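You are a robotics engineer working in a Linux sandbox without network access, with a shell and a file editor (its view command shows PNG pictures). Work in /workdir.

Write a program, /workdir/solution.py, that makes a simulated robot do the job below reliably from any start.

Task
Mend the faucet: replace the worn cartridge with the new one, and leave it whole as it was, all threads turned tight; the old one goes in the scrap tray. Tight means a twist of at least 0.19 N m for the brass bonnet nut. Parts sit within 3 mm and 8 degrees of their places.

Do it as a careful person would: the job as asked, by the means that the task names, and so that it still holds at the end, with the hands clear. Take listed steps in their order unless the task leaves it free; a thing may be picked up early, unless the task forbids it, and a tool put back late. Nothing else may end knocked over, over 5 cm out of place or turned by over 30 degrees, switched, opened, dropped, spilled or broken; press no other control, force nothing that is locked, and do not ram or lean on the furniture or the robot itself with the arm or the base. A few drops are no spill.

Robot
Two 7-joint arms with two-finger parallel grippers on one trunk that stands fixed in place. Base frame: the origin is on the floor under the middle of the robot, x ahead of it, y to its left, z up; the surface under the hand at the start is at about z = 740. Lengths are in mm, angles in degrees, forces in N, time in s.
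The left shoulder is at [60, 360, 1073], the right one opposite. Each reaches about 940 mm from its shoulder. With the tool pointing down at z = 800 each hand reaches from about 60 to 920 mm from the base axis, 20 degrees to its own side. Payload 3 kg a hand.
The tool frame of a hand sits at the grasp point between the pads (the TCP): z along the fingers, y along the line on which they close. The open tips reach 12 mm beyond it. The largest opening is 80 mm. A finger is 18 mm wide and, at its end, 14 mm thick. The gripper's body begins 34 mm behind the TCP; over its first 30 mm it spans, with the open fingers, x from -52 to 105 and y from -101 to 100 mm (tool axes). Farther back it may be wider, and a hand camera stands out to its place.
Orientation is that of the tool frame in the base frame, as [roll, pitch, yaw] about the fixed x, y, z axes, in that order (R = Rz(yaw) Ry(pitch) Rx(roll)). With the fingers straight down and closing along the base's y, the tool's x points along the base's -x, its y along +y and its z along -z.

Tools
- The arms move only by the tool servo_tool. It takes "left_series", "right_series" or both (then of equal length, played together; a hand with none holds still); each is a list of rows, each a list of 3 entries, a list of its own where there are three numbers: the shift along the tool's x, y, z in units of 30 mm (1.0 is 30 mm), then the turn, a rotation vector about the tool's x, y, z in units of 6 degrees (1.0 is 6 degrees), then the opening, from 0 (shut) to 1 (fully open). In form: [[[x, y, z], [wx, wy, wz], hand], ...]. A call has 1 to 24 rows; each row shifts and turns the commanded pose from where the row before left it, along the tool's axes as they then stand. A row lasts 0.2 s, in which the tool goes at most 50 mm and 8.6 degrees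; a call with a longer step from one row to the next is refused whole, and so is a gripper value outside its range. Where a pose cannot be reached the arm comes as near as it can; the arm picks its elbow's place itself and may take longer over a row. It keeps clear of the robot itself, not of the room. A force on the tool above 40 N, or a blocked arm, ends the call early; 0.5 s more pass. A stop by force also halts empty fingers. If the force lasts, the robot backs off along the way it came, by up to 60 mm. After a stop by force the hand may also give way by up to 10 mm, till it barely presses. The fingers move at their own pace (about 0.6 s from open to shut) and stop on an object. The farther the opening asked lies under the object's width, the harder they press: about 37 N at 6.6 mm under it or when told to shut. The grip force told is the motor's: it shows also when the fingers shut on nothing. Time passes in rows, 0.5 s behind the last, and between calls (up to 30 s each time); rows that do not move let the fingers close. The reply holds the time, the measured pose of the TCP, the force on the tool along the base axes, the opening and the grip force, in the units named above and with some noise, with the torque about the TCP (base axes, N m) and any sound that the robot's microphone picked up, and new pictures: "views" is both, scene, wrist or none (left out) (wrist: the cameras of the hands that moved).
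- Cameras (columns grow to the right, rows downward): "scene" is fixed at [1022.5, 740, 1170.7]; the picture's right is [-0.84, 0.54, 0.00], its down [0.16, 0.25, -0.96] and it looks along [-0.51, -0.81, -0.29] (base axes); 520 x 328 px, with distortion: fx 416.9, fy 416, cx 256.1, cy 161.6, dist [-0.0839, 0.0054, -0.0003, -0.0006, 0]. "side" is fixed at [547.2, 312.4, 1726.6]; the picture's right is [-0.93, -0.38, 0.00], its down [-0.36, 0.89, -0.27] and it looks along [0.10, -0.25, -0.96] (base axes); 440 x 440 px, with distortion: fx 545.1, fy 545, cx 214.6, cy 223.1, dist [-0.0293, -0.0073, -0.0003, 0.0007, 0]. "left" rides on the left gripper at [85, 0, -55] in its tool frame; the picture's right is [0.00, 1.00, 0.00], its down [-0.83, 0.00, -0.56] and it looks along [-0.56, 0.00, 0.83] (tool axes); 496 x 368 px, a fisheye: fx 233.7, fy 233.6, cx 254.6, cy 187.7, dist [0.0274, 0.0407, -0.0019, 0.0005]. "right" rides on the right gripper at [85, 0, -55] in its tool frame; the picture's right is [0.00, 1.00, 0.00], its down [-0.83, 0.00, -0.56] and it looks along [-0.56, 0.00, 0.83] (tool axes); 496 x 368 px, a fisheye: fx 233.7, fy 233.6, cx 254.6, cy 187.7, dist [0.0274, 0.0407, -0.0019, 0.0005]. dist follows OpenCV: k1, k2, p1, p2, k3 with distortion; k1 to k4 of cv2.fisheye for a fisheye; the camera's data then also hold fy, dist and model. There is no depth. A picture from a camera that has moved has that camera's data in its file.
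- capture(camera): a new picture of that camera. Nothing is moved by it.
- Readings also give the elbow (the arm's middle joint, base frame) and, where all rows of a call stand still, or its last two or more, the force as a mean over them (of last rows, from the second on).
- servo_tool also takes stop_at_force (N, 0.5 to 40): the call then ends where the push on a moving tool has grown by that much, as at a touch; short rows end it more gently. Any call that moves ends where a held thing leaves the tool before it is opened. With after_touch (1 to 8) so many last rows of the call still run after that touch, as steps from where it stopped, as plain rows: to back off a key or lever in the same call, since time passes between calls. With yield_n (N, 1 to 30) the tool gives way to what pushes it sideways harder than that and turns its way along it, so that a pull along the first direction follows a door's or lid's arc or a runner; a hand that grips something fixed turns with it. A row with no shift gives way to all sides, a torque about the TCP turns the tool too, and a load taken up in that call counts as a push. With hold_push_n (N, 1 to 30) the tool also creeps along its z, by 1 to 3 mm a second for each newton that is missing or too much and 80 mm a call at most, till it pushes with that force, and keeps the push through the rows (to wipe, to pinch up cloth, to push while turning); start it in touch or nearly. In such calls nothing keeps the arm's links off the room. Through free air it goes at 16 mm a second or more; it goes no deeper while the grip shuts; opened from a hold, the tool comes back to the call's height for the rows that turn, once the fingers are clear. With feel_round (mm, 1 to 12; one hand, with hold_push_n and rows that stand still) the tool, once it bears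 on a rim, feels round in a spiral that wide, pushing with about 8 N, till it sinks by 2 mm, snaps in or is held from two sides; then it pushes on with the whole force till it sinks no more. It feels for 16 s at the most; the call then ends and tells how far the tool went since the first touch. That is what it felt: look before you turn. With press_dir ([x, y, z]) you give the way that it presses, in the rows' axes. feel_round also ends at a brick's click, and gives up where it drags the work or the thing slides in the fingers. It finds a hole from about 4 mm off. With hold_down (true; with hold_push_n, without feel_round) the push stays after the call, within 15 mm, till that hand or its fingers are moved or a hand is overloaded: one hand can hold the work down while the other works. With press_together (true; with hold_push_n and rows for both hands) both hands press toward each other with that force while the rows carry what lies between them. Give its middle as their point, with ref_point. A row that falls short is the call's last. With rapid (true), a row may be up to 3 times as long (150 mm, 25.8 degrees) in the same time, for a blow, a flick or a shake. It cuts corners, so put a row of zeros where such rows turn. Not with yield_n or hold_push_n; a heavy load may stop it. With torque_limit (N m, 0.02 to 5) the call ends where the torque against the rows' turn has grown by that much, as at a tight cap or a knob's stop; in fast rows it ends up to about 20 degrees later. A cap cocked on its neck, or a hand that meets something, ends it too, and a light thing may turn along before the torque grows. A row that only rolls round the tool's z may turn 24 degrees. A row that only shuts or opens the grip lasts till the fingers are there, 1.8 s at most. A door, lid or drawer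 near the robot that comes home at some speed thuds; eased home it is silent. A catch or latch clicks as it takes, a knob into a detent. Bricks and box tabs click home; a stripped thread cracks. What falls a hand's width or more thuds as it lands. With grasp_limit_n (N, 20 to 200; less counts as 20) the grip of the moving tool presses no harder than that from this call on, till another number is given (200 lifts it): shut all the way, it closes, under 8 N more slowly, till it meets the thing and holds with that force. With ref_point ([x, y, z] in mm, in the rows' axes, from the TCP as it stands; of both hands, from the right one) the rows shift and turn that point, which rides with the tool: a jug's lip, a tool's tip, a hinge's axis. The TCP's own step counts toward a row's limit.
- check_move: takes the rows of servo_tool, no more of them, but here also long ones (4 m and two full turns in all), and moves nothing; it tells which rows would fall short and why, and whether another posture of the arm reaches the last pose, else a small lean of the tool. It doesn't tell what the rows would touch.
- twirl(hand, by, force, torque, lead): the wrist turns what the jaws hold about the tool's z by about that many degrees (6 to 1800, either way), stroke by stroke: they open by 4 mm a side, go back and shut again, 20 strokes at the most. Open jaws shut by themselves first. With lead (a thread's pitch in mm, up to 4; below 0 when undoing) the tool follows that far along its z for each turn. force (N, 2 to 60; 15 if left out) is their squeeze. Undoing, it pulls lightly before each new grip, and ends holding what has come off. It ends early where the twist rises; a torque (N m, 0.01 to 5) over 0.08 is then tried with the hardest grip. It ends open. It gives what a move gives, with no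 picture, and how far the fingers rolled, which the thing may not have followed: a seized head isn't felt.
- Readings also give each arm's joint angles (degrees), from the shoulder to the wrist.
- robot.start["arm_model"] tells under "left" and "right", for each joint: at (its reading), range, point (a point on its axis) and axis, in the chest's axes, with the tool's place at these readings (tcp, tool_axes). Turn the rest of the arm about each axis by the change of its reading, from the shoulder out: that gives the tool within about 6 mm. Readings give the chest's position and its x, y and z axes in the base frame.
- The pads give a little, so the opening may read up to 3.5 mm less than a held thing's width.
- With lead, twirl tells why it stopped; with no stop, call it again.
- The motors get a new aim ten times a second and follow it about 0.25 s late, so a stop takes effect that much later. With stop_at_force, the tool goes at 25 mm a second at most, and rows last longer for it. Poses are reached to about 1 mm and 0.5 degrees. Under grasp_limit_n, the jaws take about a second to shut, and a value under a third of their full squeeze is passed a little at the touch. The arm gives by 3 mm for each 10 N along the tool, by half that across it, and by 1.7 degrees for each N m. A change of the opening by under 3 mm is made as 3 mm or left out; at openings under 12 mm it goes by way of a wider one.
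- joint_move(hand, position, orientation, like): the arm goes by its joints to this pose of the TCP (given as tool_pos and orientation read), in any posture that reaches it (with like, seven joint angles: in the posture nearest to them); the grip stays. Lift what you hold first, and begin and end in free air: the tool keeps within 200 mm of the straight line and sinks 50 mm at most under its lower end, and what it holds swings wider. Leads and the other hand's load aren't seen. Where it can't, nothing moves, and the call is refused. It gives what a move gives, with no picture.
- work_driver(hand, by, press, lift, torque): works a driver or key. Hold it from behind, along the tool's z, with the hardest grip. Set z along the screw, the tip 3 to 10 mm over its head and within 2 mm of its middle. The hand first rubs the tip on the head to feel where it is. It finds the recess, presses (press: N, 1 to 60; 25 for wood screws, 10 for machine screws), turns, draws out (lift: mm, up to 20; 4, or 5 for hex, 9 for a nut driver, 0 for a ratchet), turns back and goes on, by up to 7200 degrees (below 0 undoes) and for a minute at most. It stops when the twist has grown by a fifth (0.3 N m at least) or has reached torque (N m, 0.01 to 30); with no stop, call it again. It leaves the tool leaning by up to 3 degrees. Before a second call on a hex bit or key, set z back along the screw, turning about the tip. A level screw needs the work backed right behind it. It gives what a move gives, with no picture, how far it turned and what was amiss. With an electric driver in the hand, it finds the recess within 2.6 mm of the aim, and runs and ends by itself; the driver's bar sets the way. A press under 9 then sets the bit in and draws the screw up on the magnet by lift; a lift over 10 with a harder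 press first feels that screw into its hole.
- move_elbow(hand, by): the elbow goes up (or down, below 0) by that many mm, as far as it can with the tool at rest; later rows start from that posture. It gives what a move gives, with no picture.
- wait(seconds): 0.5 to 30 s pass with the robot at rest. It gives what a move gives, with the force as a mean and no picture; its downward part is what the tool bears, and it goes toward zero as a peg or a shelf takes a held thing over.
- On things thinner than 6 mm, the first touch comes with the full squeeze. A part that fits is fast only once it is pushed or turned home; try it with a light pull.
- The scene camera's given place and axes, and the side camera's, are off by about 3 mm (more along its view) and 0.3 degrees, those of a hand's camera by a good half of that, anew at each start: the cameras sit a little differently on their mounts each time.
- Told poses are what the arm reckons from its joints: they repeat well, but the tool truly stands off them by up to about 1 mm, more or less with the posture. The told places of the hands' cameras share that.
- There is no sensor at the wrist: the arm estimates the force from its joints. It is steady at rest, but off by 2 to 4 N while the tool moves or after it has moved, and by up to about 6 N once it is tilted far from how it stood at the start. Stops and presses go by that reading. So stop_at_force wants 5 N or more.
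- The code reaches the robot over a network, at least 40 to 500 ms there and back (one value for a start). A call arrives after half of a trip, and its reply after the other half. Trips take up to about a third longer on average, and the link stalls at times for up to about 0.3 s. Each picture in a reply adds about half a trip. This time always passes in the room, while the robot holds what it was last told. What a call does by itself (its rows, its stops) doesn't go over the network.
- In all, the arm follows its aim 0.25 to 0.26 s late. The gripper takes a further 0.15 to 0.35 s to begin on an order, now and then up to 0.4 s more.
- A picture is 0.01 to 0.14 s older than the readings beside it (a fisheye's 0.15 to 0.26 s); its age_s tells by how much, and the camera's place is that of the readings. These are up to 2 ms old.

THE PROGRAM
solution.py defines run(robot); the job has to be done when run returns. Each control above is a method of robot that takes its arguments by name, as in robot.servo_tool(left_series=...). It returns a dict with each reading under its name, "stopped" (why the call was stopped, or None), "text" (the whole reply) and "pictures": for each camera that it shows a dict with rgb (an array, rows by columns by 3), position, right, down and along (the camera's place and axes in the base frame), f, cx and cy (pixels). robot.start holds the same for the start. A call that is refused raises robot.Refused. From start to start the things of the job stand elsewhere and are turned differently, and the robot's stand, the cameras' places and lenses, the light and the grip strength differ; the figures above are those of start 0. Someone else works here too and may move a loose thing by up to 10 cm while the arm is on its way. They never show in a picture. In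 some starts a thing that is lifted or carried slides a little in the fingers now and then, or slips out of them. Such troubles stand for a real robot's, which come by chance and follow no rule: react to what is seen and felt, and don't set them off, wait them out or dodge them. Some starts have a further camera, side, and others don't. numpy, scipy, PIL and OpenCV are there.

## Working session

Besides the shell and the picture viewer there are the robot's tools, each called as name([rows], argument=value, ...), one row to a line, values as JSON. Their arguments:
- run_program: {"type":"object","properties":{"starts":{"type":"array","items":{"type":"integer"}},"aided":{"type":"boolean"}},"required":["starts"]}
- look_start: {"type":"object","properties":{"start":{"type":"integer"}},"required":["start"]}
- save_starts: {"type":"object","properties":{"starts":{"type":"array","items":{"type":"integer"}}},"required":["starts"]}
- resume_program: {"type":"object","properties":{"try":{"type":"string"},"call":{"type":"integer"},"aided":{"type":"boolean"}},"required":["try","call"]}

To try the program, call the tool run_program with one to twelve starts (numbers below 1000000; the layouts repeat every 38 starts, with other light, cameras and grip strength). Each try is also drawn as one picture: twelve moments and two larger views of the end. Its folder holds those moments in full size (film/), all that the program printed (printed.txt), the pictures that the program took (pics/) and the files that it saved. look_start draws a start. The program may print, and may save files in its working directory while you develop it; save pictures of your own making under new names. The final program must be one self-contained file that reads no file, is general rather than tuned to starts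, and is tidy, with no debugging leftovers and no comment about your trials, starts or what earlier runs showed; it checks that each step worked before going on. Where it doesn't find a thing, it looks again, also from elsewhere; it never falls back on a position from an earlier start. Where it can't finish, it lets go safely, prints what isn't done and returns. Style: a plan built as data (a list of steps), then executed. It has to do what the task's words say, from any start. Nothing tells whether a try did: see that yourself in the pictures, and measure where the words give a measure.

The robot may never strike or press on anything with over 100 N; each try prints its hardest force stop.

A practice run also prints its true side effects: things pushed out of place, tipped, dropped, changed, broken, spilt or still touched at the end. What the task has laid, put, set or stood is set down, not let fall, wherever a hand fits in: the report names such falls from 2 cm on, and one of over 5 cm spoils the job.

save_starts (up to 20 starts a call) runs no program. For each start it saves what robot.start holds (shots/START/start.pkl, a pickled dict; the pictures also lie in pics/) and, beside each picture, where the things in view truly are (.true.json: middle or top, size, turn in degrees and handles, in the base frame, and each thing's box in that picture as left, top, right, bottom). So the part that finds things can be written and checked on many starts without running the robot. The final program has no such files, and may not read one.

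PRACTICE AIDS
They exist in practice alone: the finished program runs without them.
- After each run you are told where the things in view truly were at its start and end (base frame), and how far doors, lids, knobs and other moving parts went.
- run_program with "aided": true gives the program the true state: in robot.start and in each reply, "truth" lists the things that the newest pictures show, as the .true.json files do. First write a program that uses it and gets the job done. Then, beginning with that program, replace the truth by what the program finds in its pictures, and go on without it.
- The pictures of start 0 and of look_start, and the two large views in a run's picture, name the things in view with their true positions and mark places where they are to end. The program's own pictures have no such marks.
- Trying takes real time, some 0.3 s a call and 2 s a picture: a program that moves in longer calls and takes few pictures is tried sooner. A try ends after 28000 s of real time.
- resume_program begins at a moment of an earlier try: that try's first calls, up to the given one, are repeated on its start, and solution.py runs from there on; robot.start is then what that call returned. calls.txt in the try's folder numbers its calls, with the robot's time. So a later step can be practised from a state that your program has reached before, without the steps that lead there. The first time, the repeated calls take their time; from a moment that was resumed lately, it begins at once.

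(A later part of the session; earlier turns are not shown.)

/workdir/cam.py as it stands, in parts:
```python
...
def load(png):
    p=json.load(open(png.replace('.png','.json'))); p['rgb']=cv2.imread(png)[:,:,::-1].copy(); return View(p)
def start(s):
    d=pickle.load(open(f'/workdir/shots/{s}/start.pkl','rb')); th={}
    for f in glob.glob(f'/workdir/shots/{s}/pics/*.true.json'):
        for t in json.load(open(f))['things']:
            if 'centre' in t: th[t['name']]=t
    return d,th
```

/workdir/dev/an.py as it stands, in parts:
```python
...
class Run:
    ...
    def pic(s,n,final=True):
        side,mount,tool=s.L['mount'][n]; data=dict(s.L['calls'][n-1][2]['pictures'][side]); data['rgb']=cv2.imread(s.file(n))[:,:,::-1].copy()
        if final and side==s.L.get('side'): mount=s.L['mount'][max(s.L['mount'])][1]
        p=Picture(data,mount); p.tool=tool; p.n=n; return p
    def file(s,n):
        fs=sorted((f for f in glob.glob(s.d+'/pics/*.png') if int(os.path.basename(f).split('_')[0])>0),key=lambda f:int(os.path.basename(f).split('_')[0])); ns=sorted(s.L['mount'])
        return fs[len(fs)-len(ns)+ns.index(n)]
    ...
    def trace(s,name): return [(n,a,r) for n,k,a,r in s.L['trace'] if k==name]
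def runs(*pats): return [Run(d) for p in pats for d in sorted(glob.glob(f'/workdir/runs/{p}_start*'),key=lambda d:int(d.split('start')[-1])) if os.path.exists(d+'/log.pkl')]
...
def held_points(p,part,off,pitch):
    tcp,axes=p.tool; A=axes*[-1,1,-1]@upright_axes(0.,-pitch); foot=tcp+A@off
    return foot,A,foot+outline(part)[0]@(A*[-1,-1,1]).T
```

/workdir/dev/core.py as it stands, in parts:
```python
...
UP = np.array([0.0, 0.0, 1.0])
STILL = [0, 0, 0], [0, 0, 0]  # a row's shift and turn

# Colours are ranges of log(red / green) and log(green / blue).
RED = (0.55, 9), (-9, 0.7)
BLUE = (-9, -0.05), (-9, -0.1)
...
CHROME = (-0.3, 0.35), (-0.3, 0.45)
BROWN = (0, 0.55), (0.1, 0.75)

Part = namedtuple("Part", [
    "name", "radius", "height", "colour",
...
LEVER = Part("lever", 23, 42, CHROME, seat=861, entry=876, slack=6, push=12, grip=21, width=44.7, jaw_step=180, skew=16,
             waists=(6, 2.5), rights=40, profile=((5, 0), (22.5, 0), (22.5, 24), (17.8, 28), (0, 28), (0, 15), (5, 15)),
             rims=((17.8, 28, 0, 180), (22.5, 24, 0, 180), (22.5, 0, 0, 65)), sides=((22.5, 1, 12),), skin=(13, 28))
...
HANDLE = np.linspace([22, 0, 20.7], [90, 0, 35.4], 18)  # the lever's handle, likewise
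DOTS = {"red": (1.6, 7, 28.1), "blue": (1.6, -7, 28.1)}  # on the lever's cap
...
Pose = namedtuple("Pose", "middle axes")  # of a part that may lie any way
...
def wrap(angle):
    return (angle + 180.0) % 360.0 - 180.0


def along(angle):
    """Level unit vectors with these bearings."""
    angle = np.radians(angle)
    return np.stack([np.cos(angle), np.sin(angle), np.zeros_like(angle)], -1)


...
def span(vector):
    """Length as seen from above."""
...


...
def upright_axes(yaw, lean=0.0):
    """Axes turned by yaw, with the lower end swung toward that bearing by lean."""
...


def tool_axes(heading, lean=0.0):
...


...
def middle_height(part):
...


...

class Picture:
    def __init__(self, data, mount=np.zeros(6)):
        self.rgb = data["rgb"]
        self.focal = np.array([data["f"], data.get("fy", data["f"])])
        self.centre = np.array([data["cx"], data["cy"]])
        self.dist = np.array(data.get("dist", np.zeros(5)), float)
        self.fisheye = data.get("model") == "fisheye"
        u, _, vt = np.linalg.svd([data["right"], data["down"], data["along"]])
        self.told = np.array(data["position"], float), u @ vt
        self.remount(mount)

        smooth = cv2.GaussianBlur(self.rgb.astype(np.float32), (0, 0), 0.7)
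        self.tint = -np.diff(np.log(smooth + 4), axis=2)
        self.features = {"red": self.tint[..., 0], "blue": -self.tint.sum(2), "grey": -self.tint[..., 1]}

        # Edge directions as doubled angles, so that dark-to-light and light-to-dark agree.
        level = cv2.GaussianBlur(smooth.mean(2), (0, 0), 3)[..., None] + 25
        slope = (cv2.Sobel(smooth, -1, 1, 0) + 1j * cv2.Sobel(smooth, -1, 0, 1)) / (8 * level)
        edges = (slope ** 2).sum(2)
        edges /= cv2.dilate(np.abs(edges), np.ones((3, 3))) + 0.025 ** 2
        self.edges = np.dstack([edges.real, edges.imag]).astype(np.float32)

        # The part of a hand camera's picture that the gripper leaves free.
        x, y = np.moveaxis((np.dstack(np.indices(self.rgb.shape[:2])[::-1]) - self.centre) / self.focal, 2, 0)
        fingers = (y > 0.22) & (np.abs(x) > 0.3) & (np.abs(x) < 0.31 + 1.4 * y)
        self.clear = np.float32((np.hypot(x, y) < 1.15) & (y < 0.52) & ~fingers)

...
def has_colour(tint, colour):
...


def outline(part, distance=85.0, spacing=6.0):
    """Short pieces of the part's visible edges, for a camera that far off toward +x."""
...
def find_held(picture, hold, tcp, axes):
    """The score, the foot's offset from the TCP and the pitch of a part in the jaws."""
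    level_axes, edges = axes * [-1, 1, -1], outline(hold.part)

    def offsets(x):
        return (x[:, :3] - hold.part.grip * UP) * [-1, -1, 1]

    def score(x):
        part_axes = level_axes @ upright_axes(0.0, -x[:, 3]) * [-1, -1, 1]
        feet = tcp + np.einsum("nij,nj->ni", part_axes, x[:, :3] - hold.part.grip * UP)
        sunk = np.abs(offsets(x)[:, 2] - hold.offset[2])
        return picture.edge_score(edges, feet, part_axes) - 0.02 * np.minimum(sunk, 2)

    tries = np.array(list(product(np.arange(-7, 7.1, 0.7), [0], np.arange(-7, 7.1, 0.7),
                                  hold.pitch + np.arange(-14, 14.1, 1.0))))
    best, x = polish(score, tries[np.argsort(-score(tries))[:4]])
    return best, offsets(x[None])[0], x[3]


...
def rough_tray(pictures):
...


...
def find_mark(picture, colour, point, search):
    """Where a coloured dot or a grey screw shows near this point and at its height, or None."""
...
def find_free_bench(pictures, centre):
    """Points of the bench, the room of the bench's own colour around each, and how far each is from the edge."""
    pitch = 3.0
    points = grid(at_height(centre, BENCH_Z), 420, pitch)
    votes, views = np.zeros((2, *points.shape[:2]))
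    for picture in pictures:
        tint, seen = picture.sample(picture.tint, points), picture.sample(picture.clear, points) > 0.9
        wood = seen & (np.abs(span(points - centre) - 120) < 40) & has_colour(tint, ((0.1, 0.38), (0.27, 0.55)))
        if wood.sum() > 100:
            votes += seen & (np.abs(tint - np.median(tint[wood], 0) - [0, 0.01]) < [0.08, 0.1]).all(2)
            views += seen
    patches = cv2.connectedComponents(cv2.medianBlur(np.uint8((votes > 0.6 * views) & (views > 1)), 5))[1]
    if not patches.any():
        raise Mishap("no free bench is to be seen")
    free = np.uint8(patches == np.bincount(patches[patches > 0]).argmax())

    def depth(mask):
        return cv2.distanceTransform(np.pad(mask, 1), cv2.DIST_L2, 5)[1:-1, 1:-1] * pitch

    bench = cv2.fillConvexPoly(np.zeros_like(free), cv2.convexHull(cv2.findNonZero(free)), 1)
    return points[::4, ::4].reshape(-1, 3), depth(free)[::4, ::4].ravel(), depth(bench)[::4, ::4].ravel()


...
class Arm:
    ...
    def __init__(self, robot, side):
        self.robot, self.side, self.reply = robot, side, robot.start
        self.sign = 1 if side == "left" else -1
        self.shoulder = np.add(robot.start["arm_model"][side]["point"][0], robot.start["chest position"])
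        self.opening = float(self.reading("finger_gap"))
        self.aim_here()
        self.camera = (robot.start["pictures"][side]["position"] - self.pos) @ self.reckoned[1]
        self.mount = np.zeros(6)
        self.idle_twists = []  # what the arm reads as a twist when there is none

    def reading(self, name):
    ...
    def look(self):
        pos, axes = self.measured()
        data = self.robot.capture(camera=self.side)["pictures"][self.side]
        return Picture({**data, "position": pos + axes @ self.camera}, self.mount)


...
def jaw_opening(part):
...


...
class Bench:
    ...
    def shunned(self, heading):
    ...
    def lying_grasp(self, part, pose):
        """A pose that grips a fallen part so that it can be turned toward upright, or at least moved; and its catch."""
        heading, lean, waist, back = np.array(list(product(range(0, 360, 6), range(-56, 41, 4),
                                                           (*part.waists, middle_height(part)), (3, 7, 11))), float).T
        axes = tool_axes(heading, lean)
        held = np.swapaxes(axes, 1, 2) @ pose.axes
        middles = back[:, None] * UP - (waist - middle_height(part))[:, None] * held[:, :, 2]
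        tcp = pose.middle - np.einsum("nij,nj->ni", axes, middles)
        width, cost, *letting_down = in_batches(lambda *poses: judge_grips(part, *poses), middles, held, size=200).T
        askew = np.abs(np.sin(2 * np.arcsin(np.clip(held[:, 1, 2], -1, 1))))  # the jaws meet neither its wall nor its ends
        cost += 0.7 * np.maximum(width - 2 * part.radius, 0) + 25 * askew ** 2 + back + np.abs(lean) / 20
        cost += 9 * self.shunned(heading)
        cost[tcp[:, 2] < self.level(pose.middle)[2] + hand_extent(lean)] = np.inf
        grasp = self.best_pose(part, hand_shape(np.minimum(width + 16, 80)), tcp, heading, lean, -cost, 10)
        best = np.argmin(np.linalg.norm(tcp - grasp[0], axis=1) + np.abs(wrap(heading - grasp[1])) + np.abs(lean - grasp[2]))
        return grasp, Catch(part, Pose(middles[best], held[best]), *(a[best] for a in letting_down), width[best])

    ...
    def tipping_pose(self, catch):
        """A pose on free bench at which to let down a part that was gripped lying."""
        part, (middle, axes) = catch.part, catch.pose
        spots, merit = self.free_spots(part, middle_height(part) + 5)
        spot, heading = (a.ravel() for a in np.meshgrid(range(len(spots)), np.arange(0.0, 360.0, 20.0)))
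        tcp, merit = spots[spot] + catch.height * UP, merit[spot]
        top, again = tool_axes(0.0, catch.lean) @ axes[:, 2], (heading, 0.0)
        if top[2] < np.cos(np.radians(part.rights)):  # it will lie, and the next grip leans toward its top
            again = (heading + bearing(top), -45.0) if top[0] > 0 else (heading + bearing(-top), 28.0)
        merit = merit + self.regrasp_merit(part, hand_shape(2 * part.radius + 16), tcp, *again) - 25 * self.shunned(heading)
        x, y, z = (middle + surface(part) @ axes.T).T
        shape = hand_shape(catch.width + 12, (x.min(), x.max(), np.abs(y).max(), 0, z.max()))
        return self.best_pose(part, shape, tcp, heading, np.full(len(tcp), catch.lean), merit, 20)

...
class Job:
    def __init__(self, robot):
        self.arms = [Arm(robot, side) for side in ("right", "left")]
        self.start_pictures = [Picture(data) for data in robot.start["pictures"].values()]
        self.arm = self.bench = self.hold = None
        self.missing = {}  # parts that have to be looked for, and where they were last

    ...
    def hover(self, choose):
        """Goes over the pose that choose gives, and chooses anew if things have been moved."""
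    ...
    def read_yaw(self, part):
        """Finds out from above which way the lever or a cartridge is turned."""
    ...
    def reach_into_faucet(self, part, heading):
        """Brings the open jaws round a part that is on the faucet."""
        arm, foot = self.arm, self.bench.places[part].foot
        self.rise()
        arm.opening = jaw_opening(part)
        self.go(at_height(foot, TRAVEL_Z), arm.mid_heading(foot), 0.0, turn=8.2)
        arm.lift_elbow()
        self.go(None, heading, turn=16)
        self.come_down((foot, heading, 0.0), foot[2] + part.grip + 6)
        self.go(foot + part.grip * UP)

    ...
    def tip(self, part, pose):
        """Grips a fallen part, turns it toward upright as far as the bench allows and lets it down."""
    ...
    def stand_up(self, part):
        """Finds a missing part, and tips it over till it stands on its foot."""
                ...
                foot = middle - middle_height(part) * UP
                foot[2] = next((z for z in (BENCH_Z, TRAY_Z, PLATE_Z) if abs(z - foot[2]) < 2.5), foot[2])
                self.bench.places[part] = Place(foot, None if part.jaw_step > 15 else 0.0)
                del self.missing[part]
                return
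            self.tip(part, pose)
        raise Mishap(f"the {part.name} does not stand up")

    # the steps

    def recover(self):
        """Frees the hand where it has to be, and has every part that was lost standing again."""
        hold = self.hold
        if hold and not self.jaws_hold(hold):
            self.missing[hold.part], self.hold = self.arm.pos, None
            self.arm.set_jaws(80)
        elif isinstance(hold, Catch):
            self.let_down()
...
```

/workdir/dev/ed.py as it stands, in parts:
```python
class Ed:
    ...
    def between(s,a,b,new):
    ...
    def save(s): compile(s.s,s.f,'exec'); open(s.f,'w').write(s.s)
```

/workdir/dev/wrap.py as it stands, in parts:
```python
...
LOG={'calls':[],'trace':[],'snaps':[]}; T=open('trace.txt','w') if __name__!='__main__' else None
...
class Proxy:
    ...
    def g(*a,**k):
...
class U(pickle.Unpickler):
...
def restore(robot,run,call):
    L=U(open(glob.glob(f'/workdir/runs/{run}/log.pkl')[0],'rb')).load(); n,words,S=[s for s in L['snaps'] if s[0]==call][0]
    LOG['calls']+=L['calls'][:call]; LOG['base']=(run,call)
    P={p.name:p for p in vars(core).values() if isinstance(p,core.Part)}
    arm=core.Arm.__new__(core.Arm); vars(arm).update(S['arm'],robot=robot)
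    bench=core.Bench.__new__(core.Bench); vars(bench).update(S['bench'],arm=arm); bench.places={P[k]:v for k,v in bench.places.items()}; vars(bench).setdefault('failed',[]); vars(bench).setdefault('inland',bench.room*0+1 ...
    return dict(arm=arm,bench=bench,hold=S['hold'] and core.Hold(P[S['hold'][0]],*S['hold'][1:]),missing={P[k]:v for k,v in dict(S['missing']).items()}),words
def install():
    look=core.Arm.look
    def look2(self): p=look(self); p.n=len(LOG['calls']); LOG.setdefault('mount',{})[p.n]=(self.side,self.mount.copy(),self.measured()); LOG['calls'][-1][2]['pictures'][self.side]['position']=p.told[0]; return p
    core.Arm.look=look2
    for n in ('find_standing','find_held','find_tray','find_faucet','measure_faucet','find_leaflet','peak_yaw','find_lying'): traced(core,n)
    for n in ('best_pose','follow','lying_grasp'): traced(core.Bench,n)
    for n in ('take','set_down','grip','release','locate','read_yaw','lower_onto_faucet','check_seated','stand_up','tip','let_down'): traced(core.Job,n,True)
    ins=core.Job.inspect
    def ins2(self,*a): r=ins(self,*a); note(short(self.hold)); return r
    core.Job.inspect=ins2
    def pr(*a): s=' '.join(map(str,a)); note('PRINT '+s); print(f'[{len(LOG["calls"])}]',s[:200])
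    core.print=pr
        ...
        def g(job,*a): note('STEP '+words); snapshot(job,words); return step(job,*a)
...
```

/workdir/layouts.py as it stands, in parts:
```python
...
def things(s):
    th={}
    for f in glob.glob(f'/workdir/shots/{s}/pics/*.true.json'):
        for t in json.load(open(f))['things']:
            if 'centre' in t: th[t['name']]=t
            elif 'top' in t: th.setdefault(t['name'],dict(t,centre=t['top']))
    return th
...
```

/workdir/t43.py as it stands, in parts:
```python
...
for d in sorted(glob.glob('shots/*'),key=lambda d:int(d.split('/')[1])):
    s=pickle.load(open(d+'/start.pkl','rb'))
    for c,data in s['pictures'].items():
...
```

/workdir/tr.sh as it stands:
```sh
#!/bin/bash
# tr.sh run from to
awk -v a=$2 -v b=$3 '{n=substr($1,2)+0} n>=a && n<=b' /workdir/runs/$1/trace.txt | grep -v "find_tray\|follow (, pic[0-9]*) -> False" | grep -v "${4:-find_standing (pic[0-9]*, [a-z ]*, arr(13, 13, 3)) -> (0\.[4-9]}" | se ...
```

View /workdir/view/a.png

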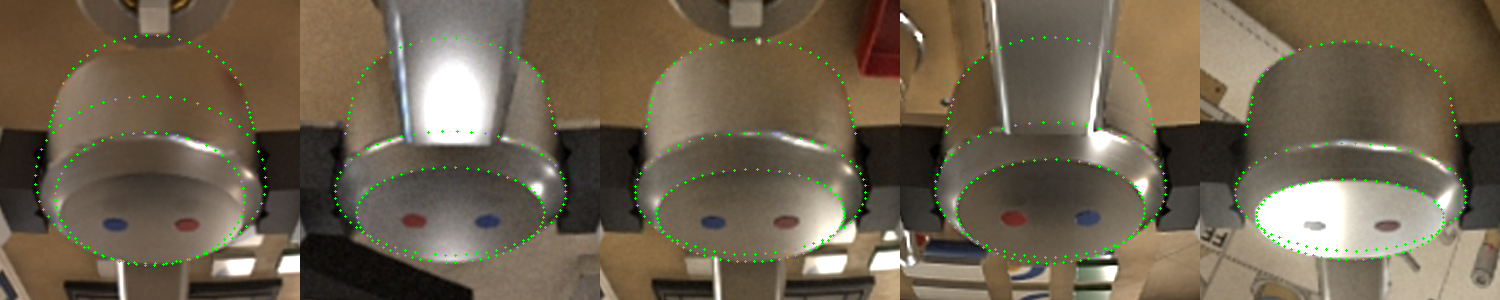

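```bash
cd /workdir; cp dev/core.py dev/core_v7.py; cat > e1.py <<'EOF'
from dev.ed import Ed
e=Ed()
# white balance
e.rep('''# Colours are ranges of log(red / green) and log(green / blue).
''','''# A tint is log(red / green) and log(green / blue); a colour is a range of each.
GREY = np.array([0.11, 0.14])  # the tint that the gripper's body is given in every camera
''')
e.rep('''class Picture:
    def __init__(self, data, mount=np.zeros(6)):
''','''def tint_of(rgb):
    return -np.diff(np.log(np.float32(rgb) + 4), axis=-1)


class Picture:
    """A camera's picture, freed of its colour cast by the pixels given as grey."""

    def __init__(self, data, grey, mount=np.zeros(6)):
''')
e.rep('''        self.tint = -np.diff(np.log(smooth + 4), axis=2)
''','''        self.tint = tint_of(smooth) + np.float32(GREY - np.median(tint_of(grey), (0, 1)))
''')
e.rep('''        self.mount = np.zeros(6)
''','''        self.mount = np.zeros(6)
        self.body_views = []  # the gripper's body, as the camera's pictures showed it
''')
e.rep('''        return Picture({**data, "position": pos + axes @ self.camera}, self.mount)
''','''        self.body_views.append(data["rgb"][-12:-4:2, 100:400:4])
        return Picture({**data, "position": pos + axes @ self.camera}, np.concatenate(self.body_views), self.mount)
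''')
e.rep('''[Picture(data) for data in robot.start["pictures"].values()]''','''[Picture(data, data["rgb"]) for data in robot.start["pictures"].values()]''')
# dots in the held outline
e.rep('''    level_axes, edges = axes * [-1, 1, -1], outline(hold.part)

''','''    level_axes, edges = axes * [-1, 1, -1], outline(hold.part)
    if hold.part is LEVER:
        dots, angles = np.array([*DOTS.values()]) @ upright_axes(hold.yaw + 180).T, np.arange(0.0, 360.0, 24.0)
        edges = [np.concatenate([ends, *(dots[:, None] + 2.4 * along(angles + turn))]) for ends, turn in zip(edges, (0, 2))]

''')
# handle grip
e.between('''        heading, lean, waist, back = np.array(list(product(''','''        tcp = pose.middle - np.einsum''','''        spots = [z * UP for z in (*part.waists, middle_height(part))] + [HANDLE[6]] * (part is LEVER)
        heading, lean, spot, back = np.array(list(product(range(0, 360, 6), range(-56, 41, 4), range(len(spots)), (3, 7, 11)))).T
        axes, spot = tool_axes(heading, lean), np.array(spots)[spot] - middle_height(part) * UP
        held, by_handle = np.swapaxes(axes, 1, 2) @ pose.axes, spot[:, 0] > 0
        middles = back[:, None] * UP - np.einsum("nij,nj->ni", held, spot)
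''')
e.rep('''        cost += 0.7 * np.maximum(width - 2 * part.radius, 0) + 25 * askew ** 2 + back + np.abs(lean) / 20
        cost += 9 * self.shunned(heading)
''','''        cost += 0.7 * np.maximum(width - 2 * part.radius * ~by_handle, 0) + 25 * askew ** 2
        cost += back + np.abs(lean) / 20 + 9 * self.shunned(heading)
''')
e.rep('''        tcp, merit = spots[spot] + catch.height * UP, merit[spot]
''','''        tcp, merit = spots[spot] + catch.height * UP - tool_axes(heading, catch.lean) @ middle * [1, 1, 0], merit[spot]
''')
e.rep('''        arm.opening = jaw_opening(part)
        for _ in range(4):
            (tcp, heading, lean), _ = self.hover(choose)
''','''        if part is LEVER and bench.failed:  # it has one way of gripping, and that is barred
            self.shift(part)
        arm.opening = jaw_opening(part)
        for _ in range(4):
            (tcp, heading, lean), _ = self.hover(choose)
''')
e.rep('''    # the steps
''','''    def shift(self, part):
        """Moves a part that is hemmed in to free bench, by whatever grip there is."""
        if self.bench.places[part].yaw is None:
            self.read_yaw(part)
        foot, yaw = self.bench.places.pop(part)
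        self.missing[part] = foot
        self.tip(part, Pose(foot + middle_height(part) * UP, upright_axes(yaw)))
        self.stand_up(part)

    # the steps
''')
e.save()
e=Ed('/workdir/dev/an.py')
e.rep('p=Picture(data,mount)','p=Picture(data,s.grey(side),mount)')
e.rep('''    def file(s,n):''','''    def grey(s,side):
        if not hasattr(s,'g'): s.g={}
        if side not in s.g: s.g[side]=np.concatenate([cv2.imread(s.file(k))[-12:-4:2,100:400:4,::-1] for k in [k for k in sorted(s.L['mount']) if s.L['mount'][k][0]==side][:10]])
        return s.g[side]
    def file(s,n):''')
e.save()
e=Ed('/workdir/dev/wrap.py')
e.rep("vars(arm).update(S['arm'],robot=robot)","vars(arm).update(S['arm'],robot=robot); vars(arm).setdefault('body_views',[])")
e.rep("'tip','let_down'):","'tip','let_down','shift'):")
e.save()
EOF
python3 e1.py; cat > t46.py <<'EOF'
from dev.an import *
from multiprocessing import Pool
def one(r):
    out=[]
    for n,a,res in r.trace('find_held'):
        if a[1].part is LEVER:
            p=r.pic(n); new=find_held(p,a[1],*p.tool); out.append((r.name,n,res,new))
    return out
with Pool() as P: R=sum(P.map(one,runs('040','051','054')),[])
s=np.array([(o[0],n[0]) for _,_,o,n in R]); print(np.sort(s,0)[:6].T,np.median(s,0))
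d=np.array([[*(n[1]-o[1]),n[2]-o[2]] for _,_,o,n in R]); print(np.median(np.abs(d),0))
for (nm,k,o,n),dd in zip(R,d):
    if np.abs(dd[:3]).max()>.6 or abs(dd[3])>1.5: print(nm,k,o[1],round(o[2],1),'->',round(n[0],2),n[1],round(n[2],1))
EOF
nproc; time python3 t46.py
```

```text
2
[] nan
nan
numpy/_core/fromnumeric.py:3860: RuntimeWarning: Mean of empty slice.
  return _methods._mean(a, axis=axis, dtype=dtype,
numpy/_core/_methods.py:144: RuntimeWarning: invalid value encountered in scalar divide
  ret = ret.dtype.type(ret / rcount)

real	0m2.869s
user	0m3.152s
sys	0m0.629s
```

```bash
cd /workdir; sed -i "s/^def one(r):/def one(d):\n    r=Run(d)/; s/P.map(one,runs('040','051','054'))/P.map(one,[r.d for r in runs('040','051','054')])/" t46.py; time python3 t46.py
```

```text
[[0.32 0.35 0.37 0.37 0.38 0.38]
 [0.32 0.33 0.34 0.34 0.36 0.36]] [0.46 0.41]
[0.21 0.03 0.26 0.44]
040_start6 36 [  0.22  -0.23 -20.39] 2.0 -> 0.42 [  0.78  -0.21 -20.99] 1.9
040_start6 310 [ -0.21  -0.06 -20.92] 1.6 -> 0.38 [ -0.56   0.02 -21.56] -1.8
040_start11 36 [ -1.22   0.59 -20.7 ] -4.2 -> 0.45 [ -0.96   0.58 -20.28] -0.9
040_start11 38 [ -1.24   0.11 -20.64] -4.1 -> 0.44 [ -0.98   0.12 -20.24] -1.0
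040_start18 56 [ -1.76   0.04 -20.38] -4.4 -> 0.41 [ -1.43   0.1  -20.17] -2.0
040_start18 337 [ -0.24   0.05 -20.9 ] -0.8 -> 0.39 [ -0.53   0.14 -20.28] 1.7
040_start21 36 [  2.47  -0.3  -20.91] 7.9 -> 0.44 [  1.61  -0.   -21.  ] 7.0
040_start21 310 [ -0.24   0.16 -21.27] 0.1 -> 0.32 [ -1.01  -0.11 -21.5 ] -6.7
040_start22 311 [  0.14   0.01 -20.79] -1.5 -> 0.42 [  0.32   0.09 -20.5 ] 0.5
040_start23 38 [ -1.87   0.16 -19.94] -5.0 -> 0.44 [ -1.54   0.17 -19.7 ] -1.9
040_start24 36 [ -1.26   0.18 -21.01] -6.7 -> 0.38 [ -0.6    0.17 -20.86] -2.9
040_start24 298 [ -0.24   0.18 -21.92] -0.2 -> 0.37 [ -0.04   0.08 -21.13] -2.6
040_start26 38 [ -1.32  -0.1  -20.94] -4.3 -> 0.39 [ -0.88  -0.16 -20.75] -1.9
040_start26 340 [  0.16   0.06 -21.23] -0.7 -> 0.42 [  1.23  -0.01 -21.03] -3.3
040_start27 36 [  0.38  -0.13 -19.79] 2.8 -> 0.43 [  0.9   -0.06 -20.75] -0.8
040_start27 352 [  0.22   0.12 -21.09] -0.7 -> 0.41 [ -0.27   0.12 -21.51] -6.8
040_start28 36 [ -0.82   0.09 -21.  ] -4.3 -> 0.39 [ -0.66   0.07 -20.51] -0.3
040_start28 38 [ -0.85   0.07 -21.03] -4.2 -> 0.4 [ -0.77   0.1  -20.51] -0.9
040_start28 318 [  0.14   0.22 -21.  ] -0.5 -> 0.39 [  0.27   0.21 -20.57] 1.9
051_start40 36 [ -1.87   0.12 -20.99] -4.4 -> 0.43 [ -1.66   0.13 -20.55] -1.2
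051_start40 38 [ -2.14   0.13 -20.95] -4.1 -> 0.43 [ -1.7    0.09 -20.63] -0.9
051_start63 36 [ -1.06   0.04 -21.33] -3.9 -> 0.4 [ -0.45  -0.07 -21.02] -0.8
051_start63 38 [ -1.07   0.14 -21.3 ] -3.9 -> 0.41 [ -0.38   0.04 -21.1 ] -1.0
051_start63 364 [ -0.09  -0.06 -20.65] -0.4 -> 0.42 [  0.09  -0.04 -20.31] 1.6
051_start67 320 [ -0.17   0.13 -20.95] -0.1 -> 0.36 [ -1.32  -0.1  -21.  ] -5.3
051_start69 38 [  0.     0.36 -20.53] -4.2 -> 0.45 [  0.23   0.26 -20.04] -0.7
051_start69 342 [ -0.38   0.13 -20.52] -0.5 -> 0.41 [ -0.18   0.13 -20.11] 2.0
051_start72 298 [ -0.49  -0.13 -21.06] -0.4 -> 0.36 [ -0.63   0.12 -21.61] -6.7
051_start75 323 [  0.21   0.34 -21.59] -0.4 -> 0.34 [  0.69   0.2  -22.67] -3.4
054_start76 350 [  0.04   0.12 -20.24] -0.2 -> 0.37 [ -0.01   0.19 -20.88] -6.4
054_start77 44 [  0.15   0.22 -17.53] 4.3 -> 0.37 [  0.13   0.15 -17.99] 2.5
054_start79 36 [ -1.3    0.08 -20.67] -3.9 -> 0.41 [ -0.89   0.02 -20.35] -0.7
054_start79 38 [ -1.48   0.07 -20.68] -3.8 -> 0.43 [ -0.78   0.02 -20.5 ] -0.6
054_start79 368 [ -0.03   0.14 -20.78] -0.5 -> 0.4 [  1.48   0.09 -20.84] -3.5
054_start80 310 [ -4.37   0.78 -20.62] -13.0 -> 0.4 [ -0.32   1.02 -21.05] -0.4
054_start81 36 [ -2.57   0.14 -20.89] -4.4 -> 0.43 [ -2.16   0.19 -20.76] -2.3
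054_start81 38 [ -2.45   0.01 -20.87] -4.3 -> 0.43 [ -2.23   0.11 -20.6 ] -2.3
054_start81 306 [ -0.07   0.02 -20.31] -0.7 -> 0.38 [  0.     0.04 -20.97] -3.4
054_start84 36 [  1.45   0.17 -20.18] 2.6 -> 0.41 [  2.11  -0.02 -20.97] 2.3
054_start84 314 [  0.08   0.1  -20.96] -0.6 -> 0.36 [ -0.84  -0.02 -21.02] -5.7
054_start85 36 [ -0.49   0.24 -20.27] -3.9 -> 0.4 [  0.19   0.16 -19.96] -0.4
054_start85 38 [ -0.5    0.17 -20.21] -4.3 -> 0.44 [  0.1    0.16 -19.98] -0.2
054_start85 332 [  0.42   0.1  -21.52] -0.5 -> 0.4 [  0.47   0.17 -21.03] 1.8
054_start86 36 [ -1.53  -0.18 -20.62] -3.7 -> 0.43 [ -1.22  -0.19 -20.2 ] -0.5
054_start86 38 [ -1.61   0.02 -20.49] -3.7 -> 0.44 [ -1.38   0.03 -20.06] -0.3
054_start86 316 [  0.66   0.05 -20.99] -1.0 -> 0.42 [  0.53   0.1  -20.41] 1.6
054_start87 304 [ -0.     0.01 -20.18] 1.5 -> 0.34 [ -0.3    0.13 -20.99] -6.4
real	0m33.855s
user	0m54.251s
sys	0m8.893s
```

```bash
cd /workdir; cat > e1.py <<'EOF'
from dev.ed import Ed
e=Ed()
e.between('''    if hold.part is LEVER:
        dots, angles''','''
    def offsets(x):''','')
e.save()
EOF
python3 e1.py; grep -A8 "def find_held" dev/core.py; grep "find_held" runs/054_start80/trace.txt | tail -2 | cut -c1-200; cat > t47.py <<'EOF'
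from dev.an import *
from multiprocessing import Pool
def one(d):
    r=Run(d); out=[]
    for n,a,res in r.trace('find_held'):
        if a[1].part is LEVER:
            p=r.pic(n); foot,A,_=held_points(p,LEVER,res[1],res[2]); cap=foot+A[:,2]*28.1
            m=[find_mark(p,c,cap,12) for c in DOTS]
            if m[0] is None or m[1] is None: print('nodots',r.name,n); continue
            want=foot+A@upright_axes(a[1].yaw)@[1.6,0,28.1]
            out.append((r.name,n,res[0],res[2],((m[0]+m[1])/2-want)@A,span(m[0]-m[1]),a[1].yaw))
    return out
with Pool() as P: R=sum(P.map(one,[r.d for r in runs('040','051','054')]),[])
a=np.array([[*x[4][:2],x[5],wrap(x[6]*2)/2] for x in R]); print(np.median(a,0),a.std(0)); 
for x in sorted(R,key=lambda x:-span(x[4]))[:8]: print(x[0],x[1],round(x[2],2),round(x[3],1),x[4],round(x[5],1),round(x[6]))
EOF
python3 t47.py
```

```text
def find_held(picture, hold, tcp, axes):
    """The score, the foot's offset from the TCP and the pitch of a part in the jaws."""
    level_axes, edges = axes * [-1, 1, -1], outline(hold.part)

    def offsets(x):
        return (x[:, :3] - hold.part.grip * UP) * [-1, -1, 1]

    def score(x):
        part_axes = level_axes @ upright_axes(0.0, -x[:, 3]) * [-1, -1, 1]
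[310] find_held (pic310, Hold(lever,[ -0.  -0. -21.],p0.0,y-0.0), [ 780.8 -104.6  934.3], arr(3, 3)) -> (0.32, [ -4.37   0.78 -20.62], -13.04)
[312] find_held (pic312, Hold(lever,[ -0.  -0. -21.],p0.0,y-0.0), [ 780.6 -104.6  934.8], arr(3, 3)) -> (0.47, [ -0.31   0.2  -21.  ], -0.37) 0.6s
nodots 040_start6 36
nodots 051_start72 36
nodots 054_start88 36
[-1.4  -0.   13.91  0.  ] [1.68 0.15 0.18 0.46]
054_start80 310 0.32 -13.0 [ 5.12  0.2  -1.56] 14.3 0
040_start6 310 0.42 1.6 [-2.63 -0.01 -0.02] 13.8 0
054_start87 304 0.38 1.5 [-2.48 -0.04 -0.02] 13.7 0
054_start77 44 0.43 4.3 [-2.36  0.18 -0.02] 13.6 2
040_start20 38 0.48 3.5 [-2.01  0.14  0.  ] 13.7 1
054_start82 38 0.46 3.4 [-1.99 -0.   -0.  ] 14.0 0
051_start70 38 0.46 3.8 [-1.96  0.25 -0.  ] 13.6 2
054_start82 36 0.49 3.2 [-1.93 -0.17 -0.02] 14.0 0
```

```bash
cd /workdir; cat > t48.py <<'EOF'
from dev.an import *
for name in ('054_start80','054_start81'):
    r=Run(name); side=r.L['side']; rel=[]
    for n in sorted(r.L['mount']):
        if r.L['mount'][n][0]!=side: continue
        d=r.L['calls'][n-1][2]['pictures'][side]; u,_,vt=np.linalg.svd([d['right'],d['down'],d['along']]); rel.append((n,(u@vt)@r.L['mount'][n][2][1]))
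    mean=Rotation.from_matrix([m for _,m in rel]).mean().as_matrix()
    dev=np.array([Rotation.from_matrix(mean.T@m).as_rotvec(degrees=True) for _,m in rel]); print(name,dev.std(0))
    for i in np.argsort(-np.linalg.norm(dev,axis=1))[:4]: print('  ',rel[i][0],dev[i])
print(r.L['calls'][n-1][2])
EOF
python3 t48.py | cut -c1-900; ./tr.sh 054_start80 308 312 | cut -c1-130
```

```text
054_start80 [0.05 0.06 0.12]
   310 [-0.01 -0.03  0.54]
   55 [ 0.03  0.08 -0.49]
   206 [-0.03  0.06 -0.23]
   197 [-0.05 -0.11 -0.12]
054_start81 [0.07 0.07 0.03]
   277 [-0.14 -0.1  -0.04]
   16 [ 0.13 -0.09 -0.02]
   167 [-0.03 -0.14  0.05]
   14 [ 0.12 -0.08 -0.03]
{'stopped': None, 'text': 'taken', 'taken': '', 'truth': [{'name': 'new cartridge', 'centre': [620.0, -62.0, 839.0], 'size': [35.0, 38.0, 74.0], 'yaw': -135.0, 'tilt': 0, 'foot_top_z': [802.0, 876.0]}, {'name': 'faucet lever', 'centre': [644.0, -36.0, 879.0], 'size': [115.0, 45.0, 40.0], 'yaw': -135.0, 'tilt': 4, 'foot_top_z': [855.0, 903.0]}, {'name': 'chrome dome', 'centre': [619.0, -60.0, 834.0], 'size': [55.0, 55.0, 48.0], 'yaw': -135.0, 'tilt': 0, 'foot_top_z': [810.0, 858.0]}, {'name': 'worn cartridge', 'centre': [663.0, 118.0, 781.0], 'size': [35.0, 38.0, 74.0], 'yaw': -150.0, 'tilt': 0, 'foot_top_z': [744.0, 818.0]}, {'name': 'scrap tray', 'top': [661.0, 122.0, 744.0], 'size': [100.0, 76.0], 'yaw': -168.0}, {'name': 'scrap tray', 'centre': [661.0, 122.0, 752.0], 'size': [110.0, 85.0, 25.0], 'yaw': -168.0, 'tilt': 0, 'foot_top_z': [740.0, 765.0]}, {'name': 'faucet leaflet', 'centr
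[308]    mv5 t644.3 [683.3, -224.8, 934.8] [-180.0, -0.3, -179.8] F[2.3, -0.7, -2.5] Tz-0.19 g44.5   
[309]    mv13 t647.8 [780.8, -104.6, 934.3] [179.9, 0.0, -90.6] F[0.3, -1.3, -1.6] Tz-0.11 g44.5   
[310] find_held (pic310, Hold(lever,[ -0.  -0. -21.],p0.0,y-0.0), [ 780.8 -104.6  934.3]) -> (0.32, [ -4.37   0.78 -20.62], -13.04
[310] PRINT While trying to push the lever back on: the lever sits askew in the jaws.
[310] STEP push the lever back on
[310] > lower_onto_faucet (, lever)
[310] > take (, lever)
[311]    mv2 t650.2 [780.6, -104.6, 934.8] [179.9, 0.0, -90.1] F[1.2, -0.6, -2.0] Tz-0.05 g44.5   
[312] find_held (pic312, Hold(lever,[ -0.  -0. -21.],p0.0,y-0.0), [ 780.6 -104.6  934.8]) -> (0.47, [ -0.31   0.2  -21.  ], -0.37)
[312] peak_yaw (arr(360,)) -> 90.03
[312] Hold(lever,[ -0.31   0.2  -21.  ],p-0.4,y0.1)
```

```bash
cd /workdir; cat > e1.py <<'EOF'
from dev.ed import Ed
e=Ed()
e.rep('''        self.camera = (robot.start["pictures"][side]["position"] - self.pos) @ self.reckoned[1]
''','''        eye, *axes = (robot.start["pictures"][side][name] for name in CAMERA_POSE)
        self.camera = np.array([eye - self.pos, *axes]) @ self.reckoned[1]  # its pose in the tool frame
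''')
e.rep('''        return Picture({**data, "position": pos + axes @ self.camera}, np.concatenate(self.body_views), self.mount)
''','''        offset, *camera_axes = self.camera @ axes.T
        data = {**data, **dict(zip(CAMERA_POSE, [pos + offset, *camera_axes]))}
        return Picture(data, np.concatenate(self.body_views), self.mount)
''')
e.rep('''        u, _, vt = np.linalg.svd([data["right"], data["down"], data["along"]])
        self.told = np.array(data["position"], float), u @ vt
''','''        place, *axes = (np.array(data[name], float) for name in CAMERA_POSE)
        u, _, vt = np.linalg.svd(axes)
        self.told = place, u @ vt
''')
e.rep('''STILL = [0, 0, 0], [0, 0, 0]  # a row's shift and turn
''','''STILL = [0, 0, 0], [0, 0, 0]  # a row's shift and turn
CAMERA_POSE = "position", "right", "down", "along"
''')
e.save()
e=Ed('/workdir/dev/wrap.py')
e.rep("['position']=p.told[0]; return p","['position']=p.told[0]; LOG['calls'][-1][2]['pictures'][self.side].update(zip(core.CAMERA_POSE[1:],p.told[1])); return p")
e.rep("vars(arm).setdefault('body_views',[])","vars(arm).setdefault('body_views',[])\n    if arm.camera.ndim==1: c=L['start']['pictures'][arm.side]; arm.camera=np.array([arm.camera,*(np.array([c[k] for k in core.CAMERA_POSE[1:]])@core.Rotation.from_euler('xyz',L['start'][arm.side+'_orientation'],degrees=True).as_matrix())])")
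e.save()
EOF
python3 e1.py; python3 - <<'EOF'
import pickle,numpy as np
s=pickle.load(open('/workdir/shots/77/start.pkl','rb'))
print({k:v for k,v in s['pictures']['right'].items() if k!='rgb'}, s['right_orientation'], s['right_tool_pos'])
EOF
python3 t41.py 054; cat > t49.py <<'EOF'
from dev.an import *
err=[]
for d in sorted(glob.glob('shots/*'),key=lambda d:int(d.split('/')[1])):
    s=pickle.load(open(d+'/start.pkl','rb')); import json
    T=[t for f in glob.glob(d+'/pics/*.true.json') for t in (lambda j:j if isinstance(j,list) else j['things'])(json.load(open(f))) if t['name']=='scrap tray']
    if not T: print('no truth',d); continue
    c=T[0].get('centre') or T[0].get('top') or T[0].get('middle')
    err.append([span(rough_tray([Picture(p,p['rgb']) for k,p in s['pictures'].items() if k not in skip])-c) for skip in ((),('side',))])
print(np.sort(err,0)[-5:].T)
EOF
python3 t49.py
```

```text
{'position': array([ 356.8, -272.9, 1093.6]), 'right': array([-1.e-04,  1.e+00,  1.e-04]), 'down': array([ 0.8271, -0.    ,  0.5621]), 'along': array([ 5.621e-01,  1.000e-04, -8.271e-01]), 'f': 233.7, 'cx': 254.6, 'cy': 187.7, 'fy': 233.6, 'dist': array([ 0.0274,  0.0407, -0.0019,  0.0005]), 'model': 'fisheye', 'age_s': 0.166} [-180.0, 0.0, 179.9] [441.9, -273.3, 1038.7]
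[[16.12 17.   17.03 17.26 21.38]
 [18.03 19.24 20.59 20.88 23.43]]
```

View /workdir/view/free.png

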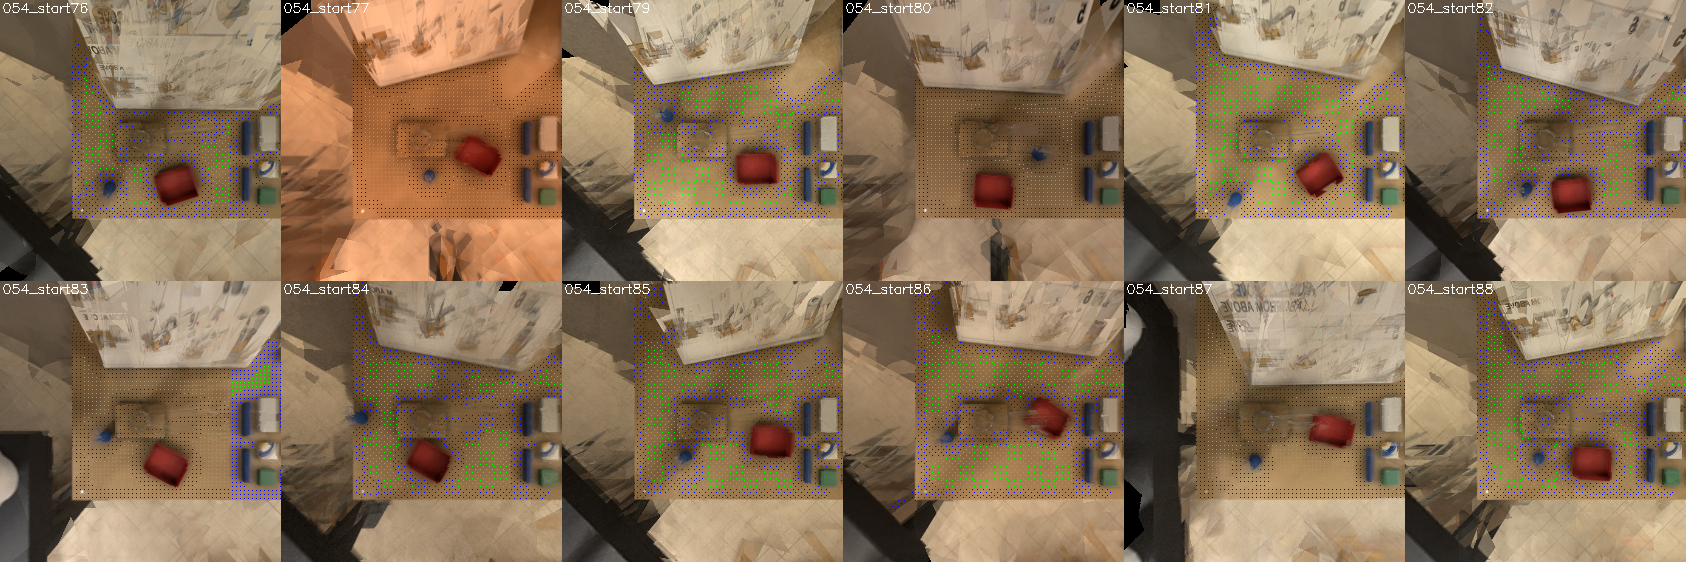

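```bash
cd /workdir; cat > e1.py <<'EOF'
from dev.ed import Ed
e=Ed()
e.rep('''    votes, views = np.zeros((2, *points.shape[:2]))
''','''    near, (votes, views) = np.abs(span(points - centre) - 120) < 40, np.zeros((2, *points.shape[:2]))
''')
e.rep('''        wood = seen & (np.abs(span(points - centre) - 120) < 40) & has_colour(tint, ((0.1, 0.38), (0.27, 0.55)))
''','''        wood = seen & near & has_colour(tint, WOOD)
''')
e.rep('''    if not patches.any():
''','''    if not patches[near].any():
''')
e.rep('''np.bincount(patches[patches > 0]).argmax()''','''np.bincount(patches[near & (patches > 0)]).argmax()''')
e.rep('''BROWN = (0, 0.55), (0.1, 0.75)
''','''BROWN = (0, 0.55), (0.1, 0.75)
WOOD = (0.1, 0.38), (0.27, 0.55)
''')
e.save()
EOF
python3 e1.py; cat > solution.py <<'EOF'
import sys; sys.path.insert(0,'/workdir/dev')
import wrap as W
def run(robot): W.run(robot,resume=('054_start82',291))
EOF
```

```text
(no output)
```

resume_program(try="054_start82", call=291, aided=true)

```text
start 82: the program ran to its end; ended at 788 s after 107 calls; force stops 0; side effects: none; picture: runs/056_start82/film.png
truly, at the start (base frame, mm): new cartridge middle [476.0, 3.0, 777.0], turned 50.0 degrees; faucet lever middle [644.0, -35.0, 879.0], turned -135.0 degrees; chrome dome middle [619.0, -60.0, 834.0], turned -135.0 degrees; scrap tray top [560.0, 105.0, 744.0], turned -141.0 degrees; scrap tray middle [560.0, 105.0, 752.0], turned -141.0 degrees; blue liner tile middle [745.0, 250.0, 748.0], turned -45.0 degrees; green tile middle [764.0, 320.0, 745.0], turned -135.0 degrees; faucet leaflet middle [866.0, -166.0, 873.0], turned -120.0 degrees; patterned tile middle [820.0, 264.0, 745.0], turned 45.0 degrees
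truly, at the end (base frame, mm): new cartridge middle [620.0, -62.0, 839.0], turned -135.0 degrees; faucet lever middle [643.0, -35.0, 879.0], turned -135.0 degrees; chrome dome middle [619.0, -60.0, 834.0], turned -135.0 degrees; worn cartridge middle [562.0, 105.0, 781.0], turned -100.0 degrees; scrap tray top [560.0, 105.0, 744.0], turned -141.0 degrees; faucet leaflet middle [866.0, -166.0, 873.0], turned -120.0 degrees; scrap tray middle [560.0, 105.0, 752.0], turned -141.0 degrees; blue liner tile middle [841.0, 155.0, 748.0], turned -45.0 degrees
[308] While trying to push the lever back on: something is in the way of the hand.
[342] While trying to push the lever back on: something is in the way of the hand.
[398] The faucet is mended.
```

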